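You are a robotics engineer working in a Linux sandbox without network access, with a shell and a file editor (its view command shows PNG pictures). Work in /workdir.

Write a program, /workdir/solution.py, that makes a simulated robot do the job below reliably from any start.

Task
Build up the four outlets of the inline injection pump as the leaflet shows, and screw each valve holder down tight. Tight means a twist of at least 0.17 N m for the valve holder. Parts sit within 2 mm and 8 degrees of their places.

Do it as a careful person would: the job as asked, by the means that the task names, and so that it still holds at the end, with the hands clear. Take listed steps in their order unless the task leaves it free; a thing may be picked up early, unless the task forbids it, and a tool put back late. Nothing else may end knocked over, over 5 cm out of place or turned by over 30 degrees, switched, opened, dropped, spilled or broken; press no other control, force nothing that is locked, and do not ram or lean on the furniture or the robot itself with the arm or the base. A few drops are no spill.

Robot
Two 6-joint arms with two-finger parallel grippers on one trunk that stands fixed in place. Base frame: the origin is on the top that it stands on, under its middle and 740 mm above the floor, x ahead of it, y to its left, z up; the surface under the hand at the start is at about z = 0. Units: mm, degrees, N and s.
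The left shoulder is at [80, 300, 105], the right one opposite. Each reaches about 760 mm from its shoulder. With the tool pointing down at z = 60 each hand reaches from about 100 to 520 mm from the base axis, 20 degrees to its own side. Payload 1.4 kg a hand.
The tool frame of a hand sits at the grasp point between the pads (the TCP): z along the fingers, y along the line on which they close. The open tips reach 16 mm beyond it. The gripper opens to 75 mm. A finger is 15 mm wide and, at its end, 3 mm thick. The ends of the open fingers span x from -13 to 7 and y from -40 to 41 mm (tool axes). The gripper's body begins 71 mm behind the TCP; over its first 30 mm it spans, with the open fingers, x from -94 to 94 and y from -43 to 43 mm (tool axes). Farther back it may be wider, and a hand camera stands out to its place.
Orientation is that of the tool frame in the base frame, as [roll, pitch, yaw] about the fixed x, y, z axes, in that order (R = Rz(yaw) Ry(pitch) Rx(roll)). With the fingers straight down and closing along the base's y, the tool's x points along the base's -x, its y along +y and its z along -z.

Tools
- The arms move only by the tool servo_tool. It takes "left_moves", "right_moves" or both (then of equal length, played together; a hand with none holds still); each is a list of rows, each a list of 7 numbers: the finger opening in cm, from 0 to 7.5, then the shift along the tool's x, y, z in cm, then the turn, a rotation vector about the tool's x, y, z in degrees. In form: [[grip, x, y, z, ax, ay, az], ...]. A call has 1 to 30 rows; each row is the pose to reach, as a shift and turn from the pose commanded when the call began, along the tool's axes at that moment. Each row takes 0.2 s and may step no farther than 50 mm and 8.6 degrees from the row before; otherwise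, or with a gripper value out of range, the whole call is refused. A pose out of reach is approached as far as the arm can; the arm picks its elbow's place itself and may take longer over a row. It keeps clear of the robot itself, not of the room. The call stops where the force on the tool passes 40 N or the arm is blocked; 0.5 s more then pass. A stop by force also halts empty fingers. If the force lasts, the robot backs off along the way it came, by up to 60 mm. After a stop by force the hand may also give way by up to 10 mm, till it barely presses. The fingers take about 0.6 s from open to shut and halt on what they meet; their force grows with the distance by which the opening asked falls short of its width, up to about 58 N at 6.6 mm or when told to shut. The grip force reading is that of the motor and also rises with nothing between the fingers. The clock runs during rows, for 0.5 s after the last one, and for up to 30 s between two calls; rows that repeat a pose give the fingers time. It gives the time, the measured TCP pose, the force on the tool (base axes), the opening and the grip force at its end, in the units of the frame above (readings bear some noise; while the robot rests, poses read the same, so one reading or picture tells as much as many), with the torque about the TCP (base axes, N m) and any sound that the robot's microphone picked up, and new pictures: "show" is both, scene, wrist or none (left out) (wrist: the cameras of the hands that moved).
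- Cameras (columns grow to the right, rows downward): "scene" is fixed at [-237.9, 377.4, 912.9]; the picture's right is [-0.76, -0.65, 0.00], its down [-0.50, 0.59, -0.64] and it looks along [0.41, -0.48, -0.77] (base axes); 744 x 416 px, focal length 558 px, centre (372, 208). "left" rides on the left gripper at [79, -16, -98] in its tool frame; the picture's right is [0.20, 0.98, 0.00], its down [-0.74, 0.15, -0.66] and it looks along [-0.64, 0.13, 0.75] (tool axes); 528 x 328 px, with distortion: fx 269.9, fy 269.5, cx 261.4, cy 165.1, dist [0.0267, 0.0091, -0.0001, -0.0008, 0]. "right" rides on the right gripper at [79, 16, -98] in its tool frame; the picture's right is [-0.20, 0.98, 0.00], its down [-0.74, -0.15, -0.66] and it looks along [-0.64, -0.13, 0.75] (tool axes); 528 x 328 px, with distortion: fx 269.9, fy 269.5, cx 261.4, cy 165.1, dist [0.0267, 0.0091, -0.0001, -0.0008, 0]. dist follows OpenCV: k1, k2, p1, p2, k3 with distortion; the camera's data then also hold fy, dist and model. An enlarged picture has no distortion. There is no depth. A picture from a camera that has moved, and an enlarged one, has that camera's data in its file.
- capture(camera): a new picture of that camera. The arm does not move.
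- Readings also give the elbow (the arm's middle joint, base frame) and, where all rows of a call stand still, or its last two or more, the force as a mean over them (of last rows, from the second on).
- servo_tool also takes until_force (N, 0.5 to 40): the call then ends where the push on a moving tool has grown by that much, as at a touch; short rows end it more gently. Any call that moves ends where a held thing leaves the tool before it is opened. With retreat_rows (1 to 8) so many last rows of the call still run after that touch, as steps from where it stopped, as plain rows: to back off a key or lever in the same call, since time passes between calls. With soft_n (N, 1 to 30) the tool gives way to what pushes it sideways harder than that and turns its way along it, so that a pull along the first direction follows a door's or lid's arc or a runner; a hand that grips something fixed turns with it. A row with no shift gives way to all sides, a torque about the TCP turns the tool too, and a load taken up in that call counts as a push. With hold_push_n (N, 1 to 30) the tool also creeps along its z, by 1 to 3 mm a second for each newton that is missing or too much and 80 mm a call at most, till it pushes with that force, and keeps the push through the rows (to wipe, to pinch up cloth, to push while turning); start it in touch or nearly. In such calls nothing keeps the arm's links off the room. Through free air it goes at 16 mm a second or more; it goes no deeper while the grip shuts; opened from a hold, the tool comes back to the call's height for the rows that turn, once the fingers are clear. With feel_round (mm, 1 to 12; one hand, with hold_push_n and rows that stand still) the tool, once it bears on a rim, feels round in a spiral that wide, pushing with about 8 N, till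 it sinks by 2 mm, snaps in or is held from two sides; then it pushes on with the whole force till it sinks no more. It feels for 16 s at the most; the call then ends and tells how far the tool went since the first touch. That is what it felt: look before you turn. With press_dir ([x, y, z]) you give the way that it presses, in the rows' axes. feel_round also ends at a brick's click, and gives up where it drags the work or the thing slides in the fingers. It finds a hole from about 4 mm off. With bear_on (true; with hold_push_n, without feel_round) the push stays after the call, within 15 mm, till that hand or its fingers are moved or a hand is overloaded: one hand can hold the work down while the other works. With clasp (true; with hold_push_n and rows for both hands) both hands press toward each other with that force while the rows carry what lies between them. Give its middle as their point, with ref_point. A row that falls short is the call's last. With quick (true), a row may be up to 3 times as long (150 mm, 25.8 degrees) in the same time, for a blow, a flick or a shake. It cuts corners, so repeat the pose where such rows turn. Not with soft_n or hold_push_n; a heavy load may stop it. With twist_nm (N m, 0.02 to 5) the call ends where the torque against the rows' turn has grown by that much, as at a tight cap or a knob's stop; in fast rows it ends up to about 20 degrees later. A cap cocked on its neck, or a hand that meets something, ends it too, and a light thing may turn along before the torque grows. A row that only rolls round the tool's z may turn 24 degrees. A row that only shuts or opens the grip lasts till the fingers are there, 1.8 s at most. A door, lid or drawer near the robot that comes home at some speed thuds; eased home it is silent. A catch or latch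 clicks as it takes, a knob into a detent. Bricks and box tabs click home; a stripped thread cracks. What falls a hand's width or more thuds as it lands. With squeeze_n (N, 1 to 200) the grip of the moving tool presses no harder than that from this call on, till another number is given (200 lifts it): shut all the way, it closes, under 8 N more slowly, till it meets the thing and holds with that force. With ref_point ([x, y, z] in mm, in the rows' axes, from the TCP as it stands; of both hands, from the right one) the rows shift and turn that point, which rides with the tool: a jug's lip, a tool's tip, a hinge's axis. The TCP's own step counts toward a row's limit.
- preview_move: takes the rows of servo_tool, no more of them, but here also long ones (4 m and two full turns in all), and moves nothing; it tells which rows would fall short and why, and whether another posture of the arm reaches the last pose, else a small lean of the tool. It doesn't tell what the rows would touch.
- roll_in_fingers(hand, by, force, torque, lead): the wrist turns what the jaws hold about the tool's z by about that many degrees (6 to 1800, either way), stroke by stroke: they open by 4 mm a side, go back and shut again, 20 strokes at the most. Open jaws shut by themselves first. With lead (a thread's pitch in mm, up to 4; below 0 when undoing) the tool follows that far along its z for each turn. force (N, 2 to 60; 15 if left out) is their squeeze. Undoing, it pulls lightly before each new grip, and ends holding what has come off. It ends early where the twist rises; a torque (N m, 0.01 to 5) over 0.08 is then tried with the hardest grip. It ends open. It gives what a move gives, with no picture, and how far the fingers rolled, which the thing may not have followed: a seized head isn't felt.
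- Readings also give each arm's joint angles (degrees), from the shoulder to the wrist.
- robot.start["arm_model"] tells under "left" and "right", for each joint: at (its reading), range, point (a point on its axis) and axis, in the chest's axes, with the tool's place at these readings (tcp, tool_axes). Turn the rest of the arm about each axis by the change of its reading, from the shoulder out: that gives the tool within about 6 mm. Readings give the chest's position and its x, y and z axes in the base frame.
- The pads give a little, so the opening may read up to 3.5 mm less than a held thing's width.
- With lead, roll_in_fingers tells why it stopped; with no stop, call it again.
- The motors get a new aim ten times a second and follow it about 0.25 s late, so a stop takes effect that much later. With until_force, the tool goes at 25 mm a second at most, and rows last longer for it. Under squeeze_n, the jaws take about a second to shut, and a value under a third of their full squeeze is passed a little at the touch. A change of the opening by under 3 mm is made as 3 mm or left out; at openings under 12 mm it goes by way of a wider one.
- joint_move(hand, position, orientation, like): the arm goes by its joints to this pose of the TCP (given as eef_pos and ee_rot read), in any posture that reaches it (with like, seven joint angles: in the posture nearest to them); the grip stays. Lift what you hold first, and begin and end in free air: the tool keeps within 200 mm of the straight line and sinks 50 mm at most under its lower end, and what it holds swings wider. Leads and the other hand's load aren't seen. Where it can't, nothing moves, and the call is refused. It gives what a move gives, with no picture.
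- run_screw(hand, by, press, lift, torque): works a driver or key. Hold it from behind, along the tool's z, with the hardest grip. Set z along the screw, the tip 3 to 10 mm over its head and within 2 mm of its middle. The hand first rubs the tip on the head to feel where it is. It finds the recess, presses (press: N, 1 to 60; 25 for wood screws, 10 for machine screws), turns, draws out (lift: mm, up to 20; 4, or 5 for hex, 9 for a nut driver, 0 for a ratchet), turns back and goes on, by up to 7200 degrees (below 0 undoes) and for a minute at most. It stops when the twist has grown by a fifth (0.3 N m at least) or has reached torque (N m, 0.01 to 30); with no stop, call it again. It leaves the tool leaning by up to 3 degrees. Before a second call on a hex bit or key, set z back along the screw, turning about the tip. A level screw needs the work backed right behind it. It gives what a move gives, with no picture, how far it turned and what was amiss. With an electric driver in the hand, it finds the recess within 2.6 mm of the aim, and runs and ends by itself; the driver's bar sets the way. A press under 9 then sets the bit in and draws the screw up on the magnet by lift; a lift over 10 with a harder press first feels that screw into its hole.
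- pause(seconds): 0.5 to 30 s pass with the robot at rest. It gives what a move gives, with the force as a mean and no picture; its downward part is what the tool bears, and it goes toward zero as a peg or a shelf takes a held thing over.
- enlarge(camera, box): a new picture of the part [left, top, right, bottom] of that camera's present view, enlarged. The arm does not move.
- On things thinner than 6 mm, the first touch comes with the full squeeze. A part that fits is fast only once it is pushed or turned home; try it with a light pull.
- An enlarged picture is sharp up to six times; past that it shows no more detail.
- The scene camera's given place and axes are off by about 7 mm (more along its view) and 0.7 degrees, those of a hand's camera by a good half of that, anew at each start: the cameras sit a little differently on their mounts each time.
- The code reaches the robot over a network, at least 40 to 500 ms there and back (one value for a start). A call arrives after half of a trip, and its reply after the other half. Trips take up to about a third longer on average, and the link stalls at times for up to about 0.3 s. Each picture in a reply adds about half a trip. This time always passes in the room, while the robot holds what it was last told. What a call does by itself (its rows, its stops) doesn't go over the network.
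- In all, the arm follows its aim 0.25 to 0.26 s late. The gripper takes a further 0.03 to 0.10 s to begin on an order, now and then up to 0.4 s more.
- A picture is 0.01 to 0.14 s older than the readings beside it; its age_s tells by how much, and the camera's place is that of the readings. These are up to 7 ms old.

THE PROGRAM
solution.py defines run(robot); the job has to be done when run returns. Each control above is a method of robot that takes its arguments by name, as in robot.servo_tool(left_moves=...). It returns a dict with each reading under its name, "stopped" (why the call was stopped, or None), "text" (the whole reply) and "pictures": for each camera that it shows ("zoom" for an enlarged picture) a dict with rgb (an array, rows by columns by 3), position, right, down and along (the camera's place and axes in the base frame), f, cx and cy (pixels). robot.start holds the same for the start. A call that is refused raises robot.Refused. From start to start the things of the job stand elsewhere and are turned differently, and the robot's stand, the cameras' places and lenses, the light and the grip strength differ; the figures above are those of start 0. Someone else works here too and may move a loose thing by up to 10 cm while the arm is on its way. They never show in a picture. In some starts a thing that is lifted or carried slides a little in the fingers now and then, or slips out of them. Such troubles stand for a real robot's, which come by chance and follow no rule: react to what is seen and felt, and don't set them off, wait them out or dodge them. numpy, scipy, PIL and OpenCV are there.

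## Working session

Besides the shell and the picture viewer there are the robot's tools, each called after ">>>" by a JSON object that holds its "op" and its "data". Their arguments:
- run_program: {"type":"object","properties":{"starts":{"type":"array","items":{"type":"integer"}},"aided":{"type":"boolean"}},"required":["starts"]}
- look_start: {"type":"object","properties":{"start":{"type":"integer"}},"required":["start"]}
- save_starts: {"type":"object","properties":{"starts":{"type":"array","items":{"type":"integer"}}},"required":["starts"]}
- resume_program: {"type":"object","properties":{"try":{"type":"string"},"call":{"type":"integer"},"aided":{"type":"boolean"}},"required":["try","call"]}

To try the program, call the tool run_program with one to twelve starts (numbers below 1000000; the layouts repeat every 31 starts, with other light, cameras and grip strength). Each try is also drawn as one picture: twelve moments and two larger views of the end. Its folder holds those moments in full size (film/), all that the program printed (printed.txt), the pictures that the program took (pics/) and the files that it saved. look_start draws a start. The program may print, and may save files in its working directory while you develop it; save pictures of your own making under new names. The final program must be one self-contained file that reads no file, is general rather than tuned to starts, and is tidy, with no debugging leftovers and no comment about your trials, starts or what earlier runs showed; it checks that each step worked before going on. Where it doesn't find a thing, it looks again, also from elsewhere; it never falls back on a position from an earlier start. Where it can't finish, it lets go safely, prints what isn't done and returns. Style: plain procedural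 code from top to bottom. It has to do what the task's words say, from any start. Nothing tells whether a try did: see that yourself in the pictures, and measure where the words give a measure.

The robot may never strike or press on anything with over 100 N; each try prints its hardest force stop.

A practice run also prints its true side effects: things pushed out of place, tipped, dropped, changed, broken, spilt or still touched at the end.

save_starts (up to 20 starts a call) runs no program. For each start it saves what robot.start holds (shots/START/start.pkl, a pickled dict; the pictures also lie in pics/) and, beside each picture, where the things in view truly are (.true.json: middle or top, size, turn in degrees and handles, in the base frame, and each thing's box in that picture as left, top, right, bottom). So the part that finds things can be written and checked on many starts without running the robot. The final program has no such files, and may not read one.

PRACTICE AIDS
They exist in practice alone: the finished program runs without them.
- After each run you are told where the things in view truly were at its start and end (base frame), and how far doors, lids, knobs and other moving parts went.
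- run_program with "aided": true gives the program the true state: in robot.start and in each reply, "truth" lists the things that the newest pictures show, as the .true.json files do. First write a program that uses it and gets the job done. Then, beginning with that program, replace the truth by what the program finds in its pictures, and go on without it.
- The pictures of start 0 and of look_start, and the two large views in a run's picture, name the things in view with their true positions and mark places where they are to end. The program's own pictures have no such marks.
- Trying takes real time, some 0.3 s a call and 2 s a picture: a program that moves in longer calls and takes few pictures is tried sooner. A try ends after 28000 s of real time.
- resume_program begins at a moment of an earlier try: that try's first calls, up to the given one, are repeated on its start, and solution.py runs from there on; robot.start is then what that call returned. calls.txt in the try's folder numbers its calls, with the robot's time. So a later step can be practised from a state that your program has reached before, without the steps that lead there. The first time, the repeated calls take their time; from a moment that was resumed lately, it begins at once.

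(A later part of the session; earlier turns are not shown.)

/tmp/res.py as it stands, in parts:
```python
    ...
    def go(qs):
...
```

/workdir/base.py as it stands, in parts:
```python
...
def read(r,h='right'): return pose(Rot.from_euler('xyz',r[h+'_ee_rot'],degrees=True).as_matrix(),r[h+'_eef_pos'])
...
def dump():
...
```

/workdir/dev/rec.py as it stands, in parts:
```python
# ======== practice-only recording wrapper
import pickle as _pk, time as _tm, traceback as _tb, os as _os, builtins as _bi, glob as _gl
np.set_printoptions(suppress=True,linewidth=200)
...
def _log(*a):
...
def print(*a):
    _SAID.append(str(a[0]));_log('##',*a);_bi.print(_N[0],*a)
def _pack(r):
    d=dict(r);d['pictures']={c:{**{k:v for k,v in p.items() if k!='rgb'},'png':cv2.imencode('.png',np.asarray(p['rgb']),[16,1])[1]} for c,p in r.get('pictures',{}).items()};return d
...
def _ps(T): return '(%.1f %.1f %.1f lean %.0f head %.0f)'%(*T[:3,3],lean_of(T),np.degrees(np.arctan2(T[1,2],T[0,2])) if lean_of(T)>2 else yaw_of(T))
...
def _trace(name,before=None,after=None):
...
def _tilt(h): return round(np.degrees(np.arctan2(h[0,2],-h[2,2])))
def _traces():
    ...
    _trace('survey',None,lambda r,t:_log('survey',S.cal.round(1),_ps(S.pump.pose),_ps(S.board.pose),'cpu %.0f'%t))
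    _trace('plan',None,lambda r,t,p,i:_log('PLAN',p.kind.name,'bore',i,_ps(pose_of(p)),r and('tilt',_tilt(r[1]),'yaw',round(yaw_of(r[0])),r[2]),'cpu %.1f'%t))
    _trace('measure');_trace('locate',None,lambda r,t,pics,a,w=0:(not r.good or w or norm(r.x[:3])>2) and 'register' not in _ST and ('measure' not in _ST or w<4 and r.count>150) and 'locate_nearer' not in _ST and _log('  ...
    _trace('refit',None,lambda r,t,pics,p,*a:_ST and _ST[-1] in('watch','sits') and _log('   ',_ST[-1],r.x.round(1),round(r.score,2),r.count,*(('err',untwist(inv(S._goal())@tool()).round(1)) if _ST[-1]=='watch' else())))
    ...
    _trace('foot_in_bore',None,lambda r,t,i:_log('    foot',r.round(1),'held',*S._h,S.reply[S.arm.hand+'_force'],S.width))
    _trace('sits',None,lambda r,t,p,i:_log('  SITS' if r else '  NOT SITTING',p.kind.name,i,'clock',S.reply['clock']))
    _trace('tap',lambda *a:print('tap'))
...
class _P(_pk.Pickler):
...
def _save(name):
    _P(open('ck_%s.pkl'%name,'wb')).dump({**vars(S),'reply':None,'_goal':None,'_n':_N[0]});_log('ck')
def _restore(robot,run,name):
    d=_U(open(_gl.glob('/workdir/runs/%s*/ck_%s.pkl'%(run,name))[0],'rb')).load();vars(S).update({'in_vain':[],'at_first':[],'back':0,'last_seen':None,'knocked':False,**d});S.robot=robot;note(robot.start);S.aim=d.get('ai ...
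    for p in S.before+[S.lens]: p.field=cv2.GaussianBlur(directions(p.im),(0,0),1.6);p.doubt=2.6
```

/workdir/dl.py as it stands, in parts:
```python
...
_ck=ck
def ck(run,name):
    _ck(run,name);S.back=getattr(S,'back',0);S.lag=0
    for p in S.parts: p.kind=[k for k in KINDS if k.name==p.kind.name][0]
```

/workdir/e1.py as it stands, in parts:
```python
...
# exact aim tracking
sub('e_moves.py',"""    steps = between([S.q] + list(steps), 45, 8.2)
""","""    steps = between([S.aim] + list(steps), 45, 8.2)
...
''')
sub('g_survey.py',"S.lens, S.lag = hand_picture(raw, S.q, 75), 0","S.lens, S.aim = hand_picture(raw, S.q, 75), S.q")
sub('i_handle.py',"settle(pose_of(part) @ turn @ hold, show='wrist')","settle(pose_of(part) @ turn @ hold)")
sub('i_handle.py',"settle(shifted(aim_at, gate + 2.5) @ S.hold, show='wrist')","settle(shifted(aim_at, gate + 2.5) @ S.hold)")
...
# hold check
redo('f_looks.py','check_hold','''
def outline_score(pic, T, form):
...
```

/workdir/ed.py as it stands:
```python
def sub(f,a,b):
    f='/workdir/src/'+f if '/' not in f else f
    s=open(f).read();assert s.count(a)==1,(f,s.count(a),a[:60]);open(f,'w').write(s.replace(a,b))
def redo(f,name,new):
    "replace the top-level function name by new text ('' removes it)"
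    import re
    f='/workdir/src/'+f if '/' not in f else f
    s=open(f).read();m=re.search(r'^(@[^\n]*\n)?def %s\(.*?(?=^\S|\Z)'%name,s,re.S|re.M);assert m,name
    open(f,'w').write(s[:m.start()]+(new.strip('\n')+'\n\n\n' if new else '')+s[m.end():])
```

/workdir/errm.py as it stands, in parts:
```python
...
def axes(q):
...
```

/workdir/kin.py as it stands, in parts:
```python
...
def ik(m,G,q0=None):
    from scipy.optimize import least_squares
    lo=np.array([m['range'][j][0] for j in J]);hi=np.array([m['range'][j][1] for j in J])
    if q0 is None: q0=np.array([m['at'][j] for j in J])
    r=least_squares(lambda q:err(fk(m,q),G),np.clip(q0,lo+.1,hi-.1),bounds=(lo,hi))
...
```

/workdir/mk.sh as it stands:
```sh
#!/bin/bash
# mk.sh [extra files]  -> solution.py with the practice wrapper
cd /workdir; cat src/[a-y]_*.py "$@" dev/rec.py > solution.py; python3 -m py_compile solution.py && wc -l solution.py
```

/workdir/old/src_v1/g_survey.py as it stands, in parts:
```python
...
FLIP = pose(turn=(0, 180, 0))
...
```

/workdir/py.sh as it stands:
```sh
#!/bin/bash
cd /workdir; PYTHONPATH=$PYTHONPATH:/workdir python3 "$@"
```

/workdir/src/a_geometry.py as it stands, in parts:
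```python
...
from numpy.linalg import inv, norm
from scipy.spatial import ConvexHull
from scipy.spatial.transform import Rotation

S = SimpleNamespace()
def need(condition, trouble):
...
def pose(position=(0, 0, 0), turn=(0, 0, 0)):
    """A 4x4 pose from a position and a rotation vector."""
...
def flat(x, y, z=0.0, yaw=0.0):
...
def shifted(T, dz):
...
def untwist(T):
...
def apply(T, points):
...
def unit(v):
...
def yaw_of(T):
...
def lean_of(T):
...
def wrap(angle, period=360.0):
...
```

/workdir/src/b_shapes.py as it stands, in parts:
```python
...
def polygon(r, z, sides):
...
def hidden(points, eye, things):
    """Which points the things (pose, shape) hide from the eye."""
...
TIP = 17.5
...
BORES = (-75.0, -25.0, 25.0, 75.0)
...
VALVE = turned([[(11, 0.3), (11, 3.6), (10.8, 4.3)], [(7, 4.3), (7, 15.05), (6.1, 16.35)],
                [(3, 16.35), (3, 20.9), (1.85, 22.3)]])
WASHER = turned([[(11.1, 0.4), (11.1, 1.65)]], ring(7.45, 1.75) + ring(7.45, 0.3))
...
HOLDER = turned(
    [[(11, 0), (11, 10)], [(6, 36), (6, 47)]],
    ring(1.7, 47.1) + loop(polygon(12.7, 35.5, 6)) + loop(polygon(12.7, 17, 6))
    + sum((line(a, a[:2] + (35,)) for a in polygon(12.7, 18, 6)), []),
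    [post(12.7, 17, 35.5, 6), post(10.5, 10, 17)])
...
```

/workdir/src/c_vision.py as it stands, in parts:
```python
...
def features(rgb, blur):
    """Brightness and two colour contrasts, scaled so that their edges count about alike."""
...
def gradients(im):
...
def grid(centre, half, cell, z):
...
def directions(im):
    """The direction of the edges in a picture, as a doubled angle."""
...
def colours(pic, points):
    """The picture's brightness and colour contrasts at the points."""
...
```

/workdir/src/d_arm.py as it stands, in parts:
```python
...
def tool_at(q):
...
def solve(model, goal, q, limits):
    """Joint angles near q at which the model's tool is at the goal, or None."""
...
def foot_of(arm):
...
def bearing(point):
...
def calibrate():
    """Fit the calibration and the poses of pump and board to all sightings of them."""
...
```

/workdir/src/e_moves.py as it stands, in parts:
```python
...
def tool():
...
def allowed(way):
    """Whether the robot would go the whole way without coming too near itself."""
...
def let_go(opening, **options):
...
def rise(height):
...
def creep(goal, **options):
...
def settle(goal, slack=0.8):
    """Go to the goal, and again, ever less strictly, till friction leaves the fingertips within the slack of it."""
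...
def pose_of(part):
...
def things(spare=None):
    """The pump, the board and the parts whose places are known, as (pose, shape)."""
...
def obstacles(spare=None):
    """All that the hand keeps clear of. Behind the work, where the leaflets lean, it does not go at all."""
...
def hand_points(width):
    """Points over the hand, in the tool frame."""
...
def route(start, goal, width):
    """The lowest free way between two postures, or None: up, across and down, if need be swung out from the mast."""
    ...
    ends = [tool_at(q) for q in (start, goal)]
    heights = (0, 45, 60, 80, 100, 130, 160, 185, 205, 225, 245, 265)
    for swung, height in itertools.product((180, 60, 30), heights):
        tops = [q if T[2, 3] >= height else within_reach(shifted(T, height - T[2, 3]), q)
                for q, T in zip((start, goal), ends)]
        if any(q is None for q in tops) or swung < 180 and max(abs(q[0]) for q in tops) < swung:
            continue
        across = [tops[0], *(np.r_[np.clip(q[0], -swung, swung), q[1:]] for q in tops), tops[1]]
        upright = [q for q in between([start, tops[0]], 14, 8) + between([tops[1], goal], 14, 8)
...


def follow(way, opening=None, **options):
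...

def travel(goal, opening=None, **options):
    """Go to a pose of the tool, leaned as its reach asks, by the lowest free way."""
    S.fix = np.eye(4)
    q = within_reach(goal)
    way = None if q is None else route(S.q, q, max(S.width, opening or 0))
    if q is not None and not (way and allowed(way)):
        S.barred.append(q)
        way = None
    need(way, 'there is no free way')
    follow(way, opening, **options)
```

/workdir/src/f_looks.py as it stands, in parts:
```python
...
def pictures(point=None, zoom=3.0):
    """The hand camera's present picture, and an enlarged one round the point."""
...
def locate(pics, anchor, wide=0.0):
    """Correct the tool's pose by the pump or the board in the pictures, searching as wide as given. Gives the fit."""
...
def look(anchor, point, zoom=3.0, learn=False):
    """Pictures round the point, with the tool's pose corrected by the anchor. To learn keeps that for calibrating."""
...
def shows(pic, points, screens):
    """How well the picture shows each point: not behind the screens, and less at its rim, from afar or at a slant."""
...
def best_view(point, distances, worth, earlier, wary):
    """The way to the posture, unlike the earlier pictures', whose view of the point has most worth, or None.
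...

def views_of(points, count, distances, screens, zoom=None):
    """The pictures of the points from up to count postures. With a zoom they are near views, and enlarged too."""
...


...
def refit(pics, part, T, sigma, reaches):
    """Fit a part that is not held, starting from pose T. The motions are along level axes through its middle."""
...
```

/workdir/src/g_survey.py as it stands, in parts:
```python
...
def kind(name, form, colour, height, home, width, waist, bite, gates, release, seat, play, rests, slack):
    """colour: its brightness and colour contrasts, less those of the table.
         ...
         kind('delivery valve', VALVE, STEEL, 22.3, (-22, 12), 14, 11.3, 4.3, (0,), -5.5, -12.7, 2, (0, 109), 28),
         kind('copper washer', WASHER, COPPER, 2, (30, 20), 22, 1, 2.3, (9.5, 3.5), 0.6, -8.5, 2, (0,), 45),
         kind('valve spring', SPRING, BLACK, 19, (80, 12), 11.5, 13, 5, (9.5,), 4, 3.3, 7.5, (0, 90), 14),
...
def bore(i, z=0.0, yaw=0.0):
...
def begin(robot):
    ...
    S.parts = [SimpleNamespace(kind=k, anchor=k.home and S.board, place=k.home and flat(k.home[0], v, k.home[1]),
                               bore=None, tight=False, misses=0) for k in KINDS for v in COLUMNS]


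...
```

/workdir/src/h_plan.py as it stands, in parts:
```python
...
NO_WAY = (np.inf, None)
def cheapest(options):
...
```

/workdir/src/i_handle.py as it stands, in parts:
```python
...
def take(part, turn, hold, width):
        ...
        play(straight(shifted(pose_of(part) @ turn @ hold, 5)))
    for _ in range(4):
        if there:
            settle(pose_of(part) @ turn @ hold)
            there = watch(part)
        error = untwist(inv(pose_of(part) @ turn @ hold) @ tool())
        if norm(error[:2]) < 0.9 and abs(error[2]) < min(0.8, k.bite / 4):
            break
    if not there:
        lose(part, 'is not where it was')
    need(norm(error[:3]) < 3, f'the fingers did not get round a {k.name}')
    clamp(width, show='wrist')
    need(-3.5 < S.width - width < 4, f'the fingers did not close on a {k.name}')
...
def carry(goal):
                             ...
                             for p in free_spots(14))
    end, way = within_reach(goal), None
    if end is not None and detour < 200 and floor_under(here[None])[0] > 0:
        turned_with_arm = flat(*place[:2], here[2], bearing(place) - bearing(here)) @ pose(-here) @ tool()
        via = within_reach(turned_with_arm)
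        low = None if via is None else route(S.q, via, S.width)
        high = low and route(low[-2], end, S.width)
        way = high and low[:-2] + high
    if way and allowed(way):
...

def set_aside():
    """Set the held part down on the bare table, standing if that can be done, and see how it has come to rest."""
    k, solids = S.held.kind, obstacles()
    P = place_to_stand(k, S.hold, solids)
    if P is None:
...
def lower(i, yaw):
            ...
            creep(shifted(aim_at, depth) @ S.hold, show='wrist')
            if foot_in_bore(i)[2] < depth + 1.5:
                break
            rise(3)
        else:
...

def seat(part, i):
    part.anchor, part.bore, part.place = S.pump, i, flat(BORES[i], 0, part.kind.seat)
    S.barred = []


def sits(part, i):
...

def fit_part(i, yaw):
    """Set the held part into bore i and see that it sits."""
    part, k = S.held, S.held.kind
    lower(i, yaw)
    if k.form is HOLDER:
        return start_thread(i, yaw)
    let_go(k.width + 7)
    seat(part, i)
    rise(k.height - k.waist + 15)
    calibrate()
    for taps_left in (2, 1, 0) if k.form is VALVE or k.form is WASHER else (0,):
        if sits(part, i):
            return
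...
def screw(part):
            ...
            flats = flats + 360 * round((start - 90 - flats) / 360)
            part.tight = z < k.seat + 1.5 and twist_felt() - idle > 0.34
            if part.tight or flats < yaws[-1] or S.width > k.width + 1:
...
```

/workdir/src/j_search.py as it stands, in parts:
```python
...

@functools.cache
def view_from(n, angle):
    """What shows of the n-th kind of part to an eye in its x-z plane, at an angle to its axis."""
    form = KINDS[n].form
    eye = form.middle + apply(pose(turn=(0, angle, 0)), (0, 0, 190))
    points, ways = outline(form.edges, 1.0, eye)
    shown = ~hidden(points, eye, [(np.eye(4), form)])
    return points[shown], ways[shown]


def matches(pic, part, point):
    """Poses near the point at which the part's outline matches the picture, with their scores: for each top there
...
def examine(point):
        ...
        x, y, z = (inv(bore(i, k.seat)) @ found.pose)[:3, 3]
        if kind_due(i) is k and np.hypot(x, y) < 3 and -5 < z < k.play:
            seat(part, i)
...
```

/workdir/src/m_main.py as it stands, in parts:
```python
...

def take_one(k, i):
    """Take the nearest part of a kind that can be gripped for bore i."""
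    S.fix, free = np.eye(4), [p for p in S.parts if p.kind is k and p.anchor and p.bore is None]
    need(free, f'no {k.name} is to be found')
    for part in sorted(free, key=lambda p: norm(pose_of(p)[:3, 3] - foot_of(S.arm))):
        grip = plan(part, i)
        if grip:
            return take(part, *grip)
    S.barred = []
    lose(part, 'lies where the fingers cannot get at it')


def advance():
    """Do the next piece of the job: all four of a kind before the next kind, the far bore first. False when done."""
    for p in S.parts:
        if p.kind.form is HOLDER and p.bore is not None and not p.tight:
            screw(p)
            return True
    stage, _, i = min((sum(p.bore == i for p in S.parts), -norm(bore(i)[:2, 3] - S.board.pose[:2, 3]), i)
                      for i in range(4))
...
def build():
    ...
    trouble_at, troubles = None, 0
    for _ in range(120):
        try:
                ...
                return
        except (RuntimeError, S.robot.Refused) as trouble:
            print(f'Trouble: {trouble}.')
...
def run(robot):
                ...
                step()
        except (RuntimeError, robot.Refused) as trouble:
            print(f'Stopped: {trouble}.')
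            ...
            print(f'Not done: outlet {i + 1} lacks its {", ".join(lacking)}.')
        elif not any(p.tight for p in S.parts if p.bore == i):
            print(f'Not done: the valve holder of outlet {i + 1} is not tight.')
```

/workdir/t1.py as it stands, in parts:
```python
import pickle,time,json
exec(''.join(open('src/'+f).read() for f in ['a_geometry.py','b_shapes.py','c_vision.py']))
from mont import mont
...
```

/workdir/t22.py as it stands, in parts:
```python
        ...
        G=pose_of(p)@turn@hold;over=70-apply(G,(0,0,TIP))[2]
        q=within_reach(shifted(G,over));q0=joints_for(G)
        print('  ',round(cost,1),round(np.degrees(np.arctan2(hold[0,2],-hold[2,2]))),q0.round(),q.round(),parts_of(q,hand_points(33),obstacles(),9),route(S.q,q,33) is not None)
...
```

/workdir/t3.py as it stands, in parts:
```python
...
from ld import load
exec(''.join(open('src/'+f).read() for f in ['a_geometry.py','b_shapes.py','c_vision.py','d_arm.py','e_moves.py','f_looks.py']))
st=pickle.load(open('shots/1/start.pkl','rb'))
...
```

View /workdir/runs/027_start11/film.png

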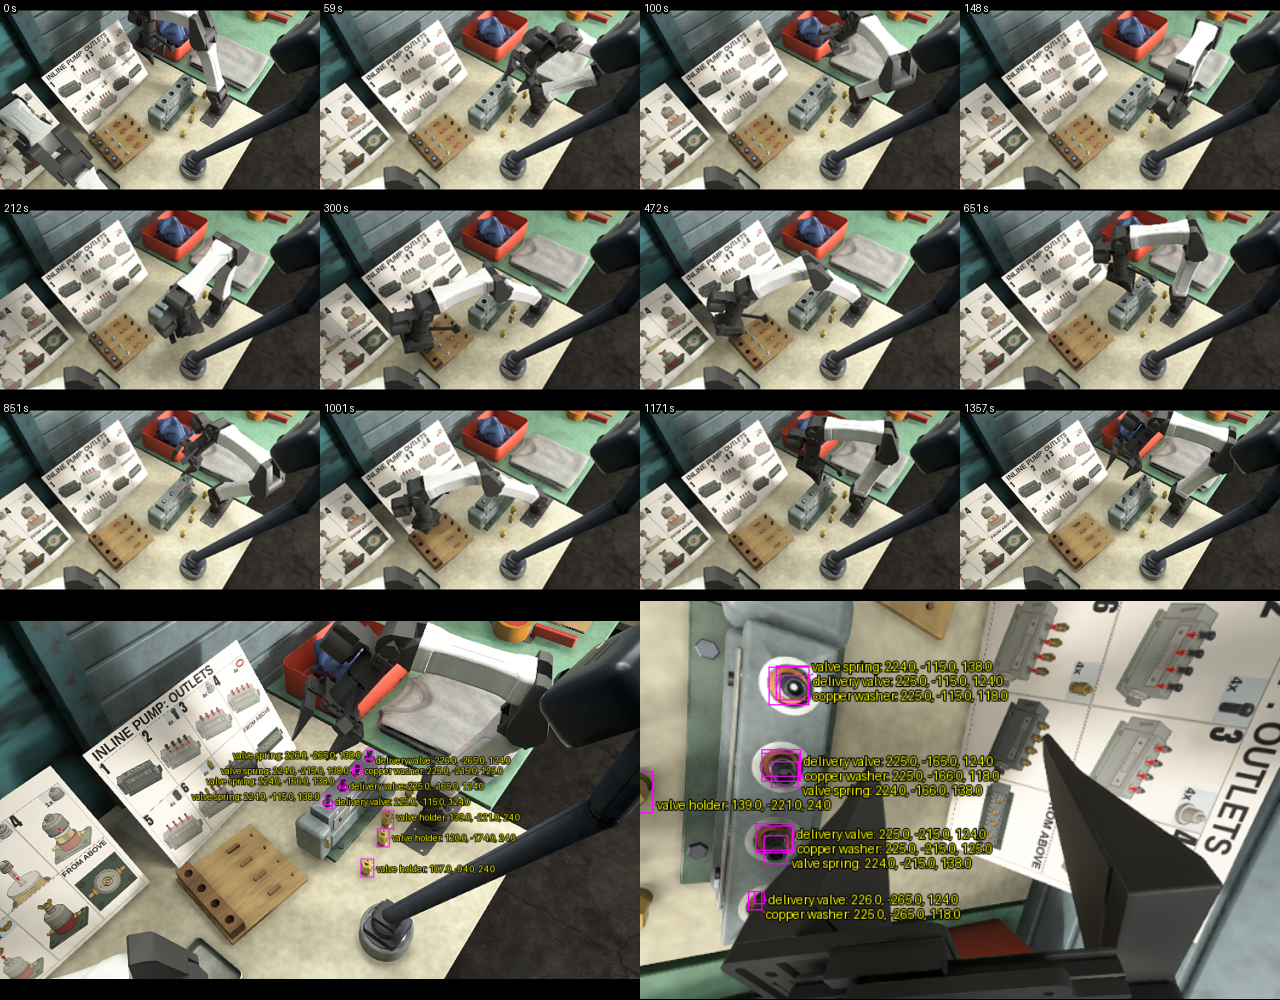

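```bash
cd /workdir && cp -r src old/src_$(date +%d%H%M) && cat > e2.py <<'EOF'
from ed import *
sub('a_geometry.py',"from scipy.spatial import ConvexHull\n","from scipy.optimize import least_squares\nfrom scipy.spatial import ConvexHull\n")
redo('d_arm.py','joints_for','''
def first_guess(goal):
    heading, side = bearing(goal[:3, 3]), np.sign(S.arm.axes[0, 2])
    return np.r_[side * heading, 15, 80, 60, 90, side * np.clip(wrap(heading - yaw_of(goal) + 180), -110, 110)]


def joints_for(goal, q=None, margin=1.0):
    """Joint angles that put the working tool truly at the goal, or None."""
    limits = S.arm.limits + [[margin], [-margin]]
    return solve(true_chain, inv(S.fix) @ goal, first_guess(goal) if q is None else q, limits)


def within_reach(goal, q=None):
    """Joint angles that bring the tool as near to the goal as they can. It rather leans than leaves its place."""
    def misfit(q):
        T = tool_at(q)
        return np.r_[(apply(T, (0, 0, TIP)) - apply(goal, (0, 0, TIP))) * (1, 1, 3), 0.5 * untwist(inv(goal) @ T)[3:]]

    found, limits = joints_for(goal, q, 3.0), S.arm.limits + [[3], [-3]]
    if found is None:
        start = np.clip(first_guess(goal) if q is None else q, *limits)
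        found = least_squares(misfit, start, bounds=limits, xtol=1e-4, ftol=1e-3, max_nfev=30).x
    return found
''')
redo('e_moves.py','leaned','')
redo('e_moves.py','within_reach','')
sub('e_moves.py','''    heights = (0, 45, 60, 80, 100, 130, 160, 185, 205, 225, 245, 265)
    for swung, height in itertools.product((180, 60, 30), heights):
        tops = [q if T[2, 3] >= height else within_reach(shifted(T, height - T[2, 3]), q)
                for q, T in zip((start, goal), ends)]
        if any(q is None for q in tops) or swung < 180 and max(abs(q[0]) for q in tops) < swung:
            continue
''','''
    @functools.cache
    def raised(height):
        return [q if T[2, 3] >= height else within_reach(shifted(T, height - T[2, 3]), q)
                for q, T in zip((start, goal), ends)]

    for swung, height in itertools.product((180, 60, 30), (0, 45, 60, 80, 100, 130, 160, 185, 205, 225, 245, 265)):
        tops = raised(height)
        if swung < 180 and max(abs(q[0]) for q in tops) < swung:
            continue
''')
redo('e_moves.py','travel','''
def travel(goal, opening=None, **options):
    """Go to a pose of the tool, leaned as its reach asks, by the lowest free way."""
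    S.fix = np.eye(4)
    q = within_reach(goal)
    way = norm((tool_at(q) - goal)[:3, 3]) < 20 and route(S.q, q, max(S.width, opening or 0))
    if not (way and allowed(way)):
        S.barred.append(q)
        raise RuntimeError('there is no free way')
    follow(way, opening, **options)
''')
sub('i_handle.py','''    end, way = within_reach(goal), None
    if end is not None and detour < 200 and floor_under(here[None])[0] > 0:
        turned_with_arm = flat(*place[:2], here[2], bearing(place) - bearing(here)) @ pose(-here) @ tool()
        via = within_reach(turned_with_arm)
        low = None if via is None else route(S.q, via, S.width)
        high = low and route(low[-2], end, S.width)
''','''    way = None
    if detour < 200 and floor_under(here[None])[0] > 0:
        turned_with_arm = flat(*place[:2], here[2], bearing(place) - bearing(here)) @ pose(-here) @ tool()
        low = route(S.q, within_reach(turned_with_arm), S.width)
        high = low and route(low[-2], within_reach(goal), S.width)
''')
# planning
redo('h_plan.py','plan','''
def grips_on(part, solids):
    """The ways to take the part where it is. One that seems to have sunk into its top is taken to rest on it."""
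    corners = apply(pose_of(part), part.kind.form.corners)
    sunk = (floor_under(corners) - corners[:, 2]).max()
    return grips(part.kind, shifted(pose_of(part), sunk * (0 < sunk < 4)), solids)


def grip_for_bore(part, i):
    """How to grip the part so that it goes into bore i, or None."""
    solids, best = obstacles(part), NO_WAY
    for cost, *grip in grips_on(part, solids):
        tilt = lean_of(grip[1] @ FLIP)
        if best[0] < 5 + tilt / 3 or tilt > 60:
            break
        cost += into_bore(part.kind, grip[1], i, solids)[0]
        best = cheapest([best, (cost, grip)])
    return best[1]


def grip_to_set_aside(part):
    """How to grip the part so that it can be set down to be gripped anew, or None."""
    solids = obstacles(part)
    options = sorted(grips_on(part, solids), key=lambda option: option[0])[:6]
    for place_for, (_, *grip) in itertools.product((place_to_stand, place_to_lie), options):
        if place_for(part.kind, grip[1], solids) is not None:
            return grip
    return None
''')
redo('m_main.py','take_one','''
def take_one(k, i):
    """Take the nearest part of a kind that can be gripped for bore i, or else one that can be gripped at all."""
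    S.fix, free = np.eye(4), [p for p in S.parts if p.kind is k and p.anchor and p.bore is None]
    need(free, f'no {k.name} is to be found')
    free.sort(key=lambda p: (p.tries // 2, norm(pose_of(p)[:3, 3] - foot_of(S.arm))))
    for direct, part in itertools.product((True, False), free):
        grip = grip_for_bore(part, i) if direct else grip_to_set_aside(part)
        if grip:
            part.tries += 1
            return take(part, *grip)
    S.barred = []
    lose(part, 'lies where the fingers cannot get at it')
''')
sub('m_main.py','''    for p in S.parts:
        if p.kind.form is HOLDER and p.bore is not None and not p.tight:
            screw(p)
            return True
''','''    for p in S.parts:
        if p.bore is not None and not p.done:
            (screw if p.kind.form is HOLDER else confirm)(p)
            return True
''')
sub('m_main.py','''    else:
        set_aside()
    return True
''','''    else:
        tries = S.held.tries
        set_aside()
        need(tries < 4, f'a {k.name} is hard to get into bore {i + 1}')
    return True
''')
sub('m_main.py',"for _ in range(120):","for _ in range(160):")
sub('m_main.py',"except (RuntimeError, S.robot.Refused) as trouble:","except Exception as trouble:")
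sub('m_main.py',"except (RuntimeError, robot.Refused) as trouble:","except Exception as trouble:")
sub('m_main.py',"elif not any(p.tight for p in S.parts if p.bore == i):","elif not all(p.done for p in S.parts if p.bore == i):")
sub('g_survey.py',"bore=None, tight=False, misses=0)","bore=None, done=False, tries=0, misses=0)")
sub('g_survey.py',"(9.5, 3.5), 0.6, -8.5, 2, (0,), 45)","(9.5, 5), 0.6, -8.5, 3.5, (0,), 45)")
s=open('/workdir/src/i_handle.py').read().replace('part.tight','part.done');open('/workdir/src/i_handle.py','w').write(s)
redo('i_handle.py','seat','''
def seat(part, i):
    part.anchor, part.bore, part.done, part.place = S.pump, i, False, flat(BORES[i], 0, part.kind.seat)
    S.barred = []
''')
redo('i_handle.py','sits','''
def washer_height(pic, part):
    """How far over its seat the washer is, by where the picture shows copper. Infinite if none shows in the bore."""
    eye, mouth, overlaps = pic.camera[:3, 3], bore(part.bore), []
    places = apply(mouth, grid((0, 0), (17, 17), 0.5, 0).reshape(-1, 3))
    red = colours(pic, places)[:, 1] - S.beige[1]
    copper = red > max(0.25, 0.7 * np.percentile(red, 97))
    for height in np.arange(0, 15, 1.5):
        points = eye + (places - eye) * (mouth[2, 3] - 7 + height - eye[2]) / (mouth[2, 3] - eye[2])
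        face = (abs(norm(points[:, :2] - mouth[:2, 3], axis=1) - 9.3) < 1.85) & ~hidden(points, eye, things(part))
        overlaps.append((np.sum(face & copper) / (np.sum(face | copper) + 1), height))
    overlap, height = max(overlaps)
    return height if overlap > 0.4 else np.inf


def sits(part):
    """Look into the part's bore at a slant. Tells whether it sits there as it should."""
    rim = apply(bore(part.bore), polygon(9, -7, 12))
    for pics in views_of(rim, 1, (150, 180), things()[:1], 4, 19):
        if not locate(pics, S.pump).good:
            return False
        if part.kind.form is WASHER:
            return washer_height(pics[1], part) < part.kind.play
        found = refit(pics, part, pose_of(part), (0.4, 0.4, 2, 1, 1, 0.01), (3, 2, 1, 0.6, 0.4))
        return found.score * plausible(pics[1:], part, found.pose) > 0.45 and found.x[2] < part.kind.play
    return False
''')
redo('i_handle.py','tap','''
def tap(part, liked):
    """Press a valve or a washer that has caught in the mouth down with the fingertips, one each side of the valve.
    They come at about the liked yaw."""
    i, points, solids, options = part.bore, hand_points(17.5), obstacles(part), []
    for tilt, yaw in itertools.product((0, 4, 8, 12, 16), range(0, 360, 15)):
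        hold = hold_of(KINDS[2], tilt)[0]
        touch = bore(i, -lowest_finger(hold), yaw) @ hold
        options.append((cost_of(touch, (2, 18), points, solids) + tilt / 2 + (wrap(yaw - liked, 180) / 15) ** 2, touch))
    cost, touch = cheapest(options)
    if cost < np.inf:
        travel(shifted(touch, 24), 17.5, show='wrist')
        look(S.pump, bore(i)[:3, 3])
        settle(shifted(touch, 18))
        look(S.pump, bore(i)[:3, 3])
        creep(shifted(touch, -1.5))
        rise(25)


def confirm(part):
    """See that a part that has been set into its bore sits there. If it does not, find where it is."""
    k, i, part.done = part.kind, part.bore, True
    if sits(part):
        return
    for yaw in (90, 150) if k.form is VALVE or k.form is WASHER else ():
        tap(part, yaw)
        if sits(part):
            return
    part.anchor = part.bore = None
    found = examine(bore(i)[:3, 3])
    need(found and found.bore == i, f'a {k.name} does not sit in bore {i + 1}')
    found.done = True
''')
redo('i_handle.py','fit_part','''
def fit_part(i, yaw):
    """Set the held part into bore i and let go."""
    part, k = S.held, S.held.kind
    lower(i, yaw)
    if k.form is HOLDER:
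        return start_thread(i, yaw)
    let_go(k.width + 7)
    seat(part, i)
    rise(k.height - k.waist + 15)
    calibrate()
''')
sub('i_handle.py',"""            if foot_in_bore(i)[2] < depth + 1.5:
                break
""","""            foot = foot_in_bore(i)
            if foot[2] < depth + 1.5 and (gate > k.gates[-1] or norm(foot[:2]) < 2.1):
                break
""")
sub('i_handle.py',"""    for _ in range(4):
        if there:
            settle(pose_of(part) @ turn @ hold)
            there = watch(part)
        error = untwist(inv(pose_of(part) @ turn @ hold) @ tool())
        if norm(error[:2]) < 0.9 and abs(error[2]) < min(0.8, k.bite / 4):
            break
    if not there:
        lose(part, 'is not where it was')
    need(norm(error[:3]) < 3, f'the fingers did not get round a {k.name}')
""","""    for leeway in (1, 1.2, 1.4, 1.6, 1.8):
        if there:
            settle(pose_of(part) @ turn @ hold)
            there = watch(part)
        error = untwist(inv(pose_of(part) @ turn @ hold) @ tool())
        if norm(error[:2]) < leeway and abs(error[2]) < leeway * k.bite / 4.5:
            break
    if not there:
        lose(part, 'is not where it was')
    need(norm(error[:3]) < 3 and -error[2] < k.bite / 2, f'the fingers did not get round a {k.name}')
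""")
redo('f_looks.py','views_of','''
def views_of(points, count, distances, screens, zoom=None, slant=None):
    """The pictures of the points from up to count postures, if asked from about a slant. With a zoom they are near
    views, and enlarged too."""
    views, middle = [], points.mean(0)

    def worth(pic):
        off = 0 if slant is None else np.degrees(np.arccos(unit(pic.camera[:3, 3] - middle)[2])) - slant
        return shows(pic, points, screens).sum() / (1 + (off / 7) ** 2)

    for _ in range(count):
        way = best_view(middle, distances, worth, [view[0] for view in views], not zoom)
        if way:
            follow(way, None if S.held else 75, show='wrist')
            views.append(pictures(middle, zoom) if zoom else pictures())
    return views
''')
sub('j_search.py',"and -5 < z < k.play:","and -5 < z < (13 if k.form is WASHER else k.play):")
# dev wrapper
sub('/workdir/dev/rec.py',"""    _trace('plan',None,lambda r,t,p,i:_log('PLAN',p.kind.name,'bore',i,_ps(pose_of(p)),r and('tilt',_tilt(r[1]),'yaw',round(yaw_of(r[0])),r[2]),'cpu %.1f'%t))
""","""    for n in('grip_for_bore','grip_to_set_aside'): _trace(n,None,lambda r,t,p,i='-':_log('PLAN',p.kind.name,'bore',i,_ps(pose_of(p)),r and('tilt',_tilt(r[1]),'yaw',round(yaw_of(r[0])),r[2]),'cpu %.1f'%t))
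    _trace('washer_height',None,lambda r,t,*a:_log('    washer height',r))
""")
sub('/workdir/dev/rec.py',"lambda r,t,p,i:_log('  SITS' if r else '  NOT SITTING',p.kind.name,i,","lambda r,t,p:_log('  SITS' if r else '  NOT SITTING',p.kind.name,p.bore,")
sub('/workdir/dev/rec.py',"    _SAID.append(str(a[0]));_log('##',*a);_bi.print(_N[0],*a)","""    _SAID.append(str(a[0]));_log('##',*a);_bi.print(_N[0],*a)
    if _sy.exc_info()[0] not in(None,RuntimeError,KeyboardInterrupt) and str(a[0])[:7] in('Trouble','Stopped'): print(_tb.format_exc()[-900:])""")
sub('/workdir/dev/rec.py',"import pickle as _pk,","import sys as _sy, pickle as _pk,")
sub('/workdir/dev/rec.py',"    for p in S.before+[S.lens]: p.field","    for p in S.parts: p.tries=getattr(p,'tries',0);p.done=getattr(p,'done',p.bore is not None)\n    for p in S.before+[S.lens]: p.field")
EOF
./py.sh e2.py && ./mk.sh && ./py.sh t22.py 2>&1 | cut -c1-150 | head -20
```

```text
2087 solution.py
[ 140. -327.    0.] 85.0
   32.0 -30 [-62.  -4. 142.  70.  77.  26.] [-62. -10. 135.  83.  77.  26.] [11.7 21.8 28.   2. ] True
   24.2 -36 [-64.   3. 140.  71.  75.  23.] [-64.  -3. 134.  83.  75.  23.] [13.8 21.8 28.   2.2] True
         80 (array([-64.,  -3., 134.,  83.,  75.,  23.]), array([13.8, 21.8, 28. ,  2.2]))
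         100 (array([-64., -17., 134.,  85.,  74.,  22.]), array([11.4, 20.7, 28. ,  1.7]))
         130 (array([-51., -42., 130.,  85.,  80.,  30.]), array([18. , 25. , 28. ,  2.4]))
         160 (array([-43., -56., 126.,  85.,  85.,  38.]), array([29.2, 31.1, 28. ,  3.5]))
         185 (array([-40., -62., 123.,  85.,  88.,  43.]), array([43.2, 49.9, 28. ,  4.1]))
         205 (array([-37., -65., 120.,  85.,  90.,  48.]), array([56.9, 60. , 28. ,  4.1]))
         225 (array([  27.,  -85.,  128.,   85.,   97., -115.]), array([41.3, 60. , 28. ,  4.1]))
         245 (array([  30.,  -85.,  124.,   85.,   98., -115.]), array([54.1, 60. , 28. ,  4.1]))
   25.0 -42 [-65.  10. 138.  72.  74.  21.] [-65.   3. 133.  84.  74.  21.] [15.9 21.8 28.   2.1] True
   37.8 -48 [-66.  17. 136.  73.  73.  18.] [-66.   8. 132.  85.  73.  18.] [17.5 21.7 28.   2.1] True
[ 138. -218.   -1.] 113.0
   23.7 -4 [ 66. -27. 146.  64.  92. -47.] [ 65. -29. 135.  76.  92. -47.] [26.3 33.3 28.   1.8] True
   17.6 -8 [ 69. -23. 145.  64.  95. -43.] [ 69. -26. 135.  77.  95. -43.] [28.  33.2 28.   1.9] True
   18.3 -12 [ 72. -19. 144.  65.  97. -40.] [ 72. -23. 134.  77.  97. -40.] [29.6 36.  28.   1.9] True
         80 (array([ 72., -23., 134.,  77.,  97., -40.]), array([29.6, 36. , 28. ,  1.9]))
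         100 (array([ 72., -23., 132.,  80.,  97., -40.]), array([33.1, 38.5, 28. ,  2.2]))
         130 (array([ 72., -29., 127.,  85.,  98., -39.]), array([39. , 40.2, 28. ,  3.2]))
```

```bash
cd /workdir && cat > e3.py <<'EOF'
from ed import *
f='/workdir/dev/rec.py'
sub(f,"""    _P(open('ck_%s.pkl'%name,'wb')).dump({**vars(S),'reply':None,'_goal':None,'_n':_N[0]});_log('ck')""",
"""    slim=[SimpleNamespace(**{k:v for k,v in vars(p).items() if k not in('im','gx','gy','field')}) for p in getattr(S,'before',[])]
    _P(open('ck_%s.pkl'%name,'wb')).dump({**vars(S),'before':slim,'reply':None,'_goal':None,'_n':_N[0]});_log('ck')""")
sub(f,"    for p in S.before+[S.lens]: p.field=","    for p in S.before+[S.lens]: p.im=features(p.rgb,0.8);p.gx,p.gy=gradients(p.im);p.field=")
sub('/workdir/dl.py',"    _ck(run,name);S.back=getattr(S,'back',0);S.lag=0\n","    _ck(run,name);S.back=getattr(S,'back',0);S.aim=S.q\n    for p in getattr(S,'before',[]): p.im=features(p.rgb,0.8);p.gx,p.gy=gradients(p.im);p.field=cv2.GaussianBlur(directions(p.im),(0,0),1.6)\n")
EOF
./py.sh e3.py; printf "\n_LIMIT=4200\n_TROUBLES=6\n" > /tmp/x.py; ./mk.sh /tmp/x.py
```

```text
2091 solution.py
```

>>> {"op": "run_program", "data": {"starts": [11,3]}}

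```text
start 11: the program ran to its end; ended at 2684 s after 1527 calls; force stops 0; side effects: none; picture: runs/030_start11/film.png
truly, at the start (base frame, mm): pump barrel middle [243.0, 167.0, 36.0], turned -98.0 degrees; delivery valve middle [235.0, 112.0, 23.0], turned -98.0 degrees; copper washer middle [227.0, 60.0, 21.0], turned -98.0 degrees; valve spring middle [220.0, 11.0, 22.0], turned -98.0 degrees; pump barrel middle [288.0, 161.0, 36.0], turned -98.0 degrees; delivery valve middle [279.0, 105.0, 23.0], turned -98.0 degrees; copper washer middle [272.0, 54.0, 21.0], turned -98.0 degrees; valve spring middle [265.0, 4.0, 22.0], turned -98.0 degrees; pump barrel middle [332.0, 154.0, 36.0], turned -98.0 degrees; delivery valve middle [324.0, 99.0, 23.0], turned -98.0 degrees; copper washer middle [316.0, 47.0, 21.0], turned -98.0 degrees; valve spring middle [309.0, -2.0, 22.0], turned -98.0 degrees; pump barrel middle [377.0, 148.0, 36.0], turned -98.0 degrees; delivery valve middle [368.0, 92.0, 23.0], turned -98.0 degrees; copper washer middle [361.0, 41.0, 21.0], turned -98.0 degrees; valve spring middle [354.0, -9.0, 22.0], turned -98.0 degrees
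truly, at the end (base frame, mm): pump barrel middle [225.0, -115.0, 89.0], turned -141.0 degrees; valve holder middle [225.0, -265.0, 142.0], turned -39.0 degrees; valve holder middle [225.0, -115.0, 142.0], turned -72.0 degrees; valve holder middle [225.0, -165.0, 142.0], turned 109.0 degrees; valve holder middle [225.0, -215.0, 142.0], turned 141.0 degrees; scrap tray middle [215.0, 280.0, 15.0], turned -90.0 degrees; fuel filter leaflet middle [544.0, 410.0, 133.0], turned -90.0 degrees; folded grey t-shirt middle [174.0, -599.0, 29.0], turned -89.0 degrees; folded grey t-shirt middle [191.0, -594.0, 9.0], turned -91.0 degrees; injection pump leaflet middle [531.0, -62.0, 133.0], turned -87.0 degrees; blue work t-shirt middle [492.0, -562.0, 48.0], its own corners (two of the hem, then the upper outer ends) [[398.0, -571.0, 8.0], [502.0, -543.0, 6.0], [411.0, -691.0, 16.0], [423.0, -503.0, 5.0]], the middle of its top edge [603.0, -595.0, 9.0], 12% lying open; red washing basket middle [500.0, -585.0, 50.0], turned -90.0 degrees
430 Trouble: the fingers did not close on a copper washer.
853 set aside valve holder -36
868 examined [ 305. -350.   24.] ('valve holder', '(302.4 -348.1 0.4 lean 0 head 14)', None)
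1096 Trouble: the arm has been stopped on its way.
1109 set aside valve holder -4
1123 examined [105. -25.  24.] ('valve holder', '(104.8 -25.0 0.5 lean 0 head 30)', None)
1158 Trouble: a valve holder is not in its bore.
1167 examined [ 221. -160.  148.] ('valve holder', '(214.1 -160.2 125.7 lean 1 head 35)', None)
1180 Trouble: a place is out of reach.
1181 set aside valve holder 3
1195 examined [105. -25.  24.] ('valve holder', '(105.4 -25.2 0.2 lean 0 head 30)', None)
1195 Trouble: a valve holder is hard to get into bore 2.
1343 set aside valve holder -85
1356 examined [105. -25.  13.] ('valve holder', '(106.6 -4.7 12.3 lean 90 head -90)', None)
1366 set aside valve holder -48
1381 examined [ 305. -350.   24.] ('valve holder', '(301.5 -348.3 -0.0 lean 0 head 46)', None)
1527 clock 2684.0 pics 643 real s 3043 cpu 248

start 3: the program ran to its end; ended at 3224 s after 1925 calls; force stops 0; side effects: none; picture: runs/030_start3/film.png
truly, at the start (base frame, mm): delivery valve middle [197.0, -245.0, 23.0], turned -102.0 degrees; copper washer middle [186.0, -296.0, 21.0], turned -102.0 degrees; valve spring middle [176.0, -344.0, 22.0], turned -102.0 degrees; pump barrel middle [253.0, -199.0, 36.0], turned -102.0 degrees; delivery valve middle [241.0, -254.0, 23.0], turned -102.0 degrees; copper washer middle [230.0, -305.0, 21.0], turned -102.0 degrees; valve spring middle [220.0, -354.0, 22.0], turned -102.0 degrees; pump barrel middle [297.0, -209.0, 36.0], turned -102.0 degrees; delivery valve middle [285.0, -263.0, 23.0], turned -102.0 degrees; copper washer middle [274.0, -314.0, 21.0], turned -102.0 degrees; valve spring middle [264.0, -363.0, 22.0], turned -102.0 degrees; pump barrel middle [341.0, -218.0, 36.0], turned -102.0 degrees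; delivery valve middle [329.0, -273.0, 23.0], turned -102.0 degrees; copper washer middle [318.0, -324.0, 21.0], turned -102.0 degrees; valve holder middle [132.0, -449.0, 24.0], turned -91.0 degrees; valve holder middle [141.0, -576.0, 24.0], turned -73.0 degrees
truly, at the end (base frame, mm): valve holder middle [275.0, -615.0, 142.0], turned -108.0 degrees; valve holder middle [275.0, -515.0, 142.0], turned -34.0 degrees; valve holder middle [275.0, -565.0, 142.0], turned -89.0 degrees; valve holder middle [275.0, -465.0, 145.0], turned -124.0 degrees; filter lid middle [325.0, 190.0, 29.0], turned -90.0 degrees; yellow filter element middle [225.0, 190.0, 25.0], turned -90.0 degrees; parts board middle [258.0, -280.0, 22.0], turned -102.0 degrees; injection pump leaflet middle [564.0, -400.0, 133.0], turned -97.0 degrees; element spring middle [180.0, 125.0, 8.0], turned -90.0 degrees; fuel filter leaflet middle [594.0, 60.0, 133.0], turned -90.0 degrees; nylon sealing washer middle [180.0, 75.0, 4.0], turned -90.0 degrees; wing nut middle [180.0, 10.0, 10.0], turned -90.0 degrees; scrap tray middle [265.0, -70.0, 15.0], turned -90.0 degrees
413 tap
1070 Trouble: a valve holder is not in its bore.
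1080 examined [ 287. -570.  148.] ('valve holder', '(286.4 -562.9 125.1 lean 1 head 35)', None)
1097 Trouble: a place is out of reach.
1098 set aside valve holder 6
1111 examined [  60. -540.   24.] ('valve holder', '(62.0 -535.6 0.8 lean 1 head 29)', None)
1287 Trouble: a valve holder does not go into bore 3.
1925 dev limit
1925 clock 3223.7 pics 824 real s 4201 cpu 198
```

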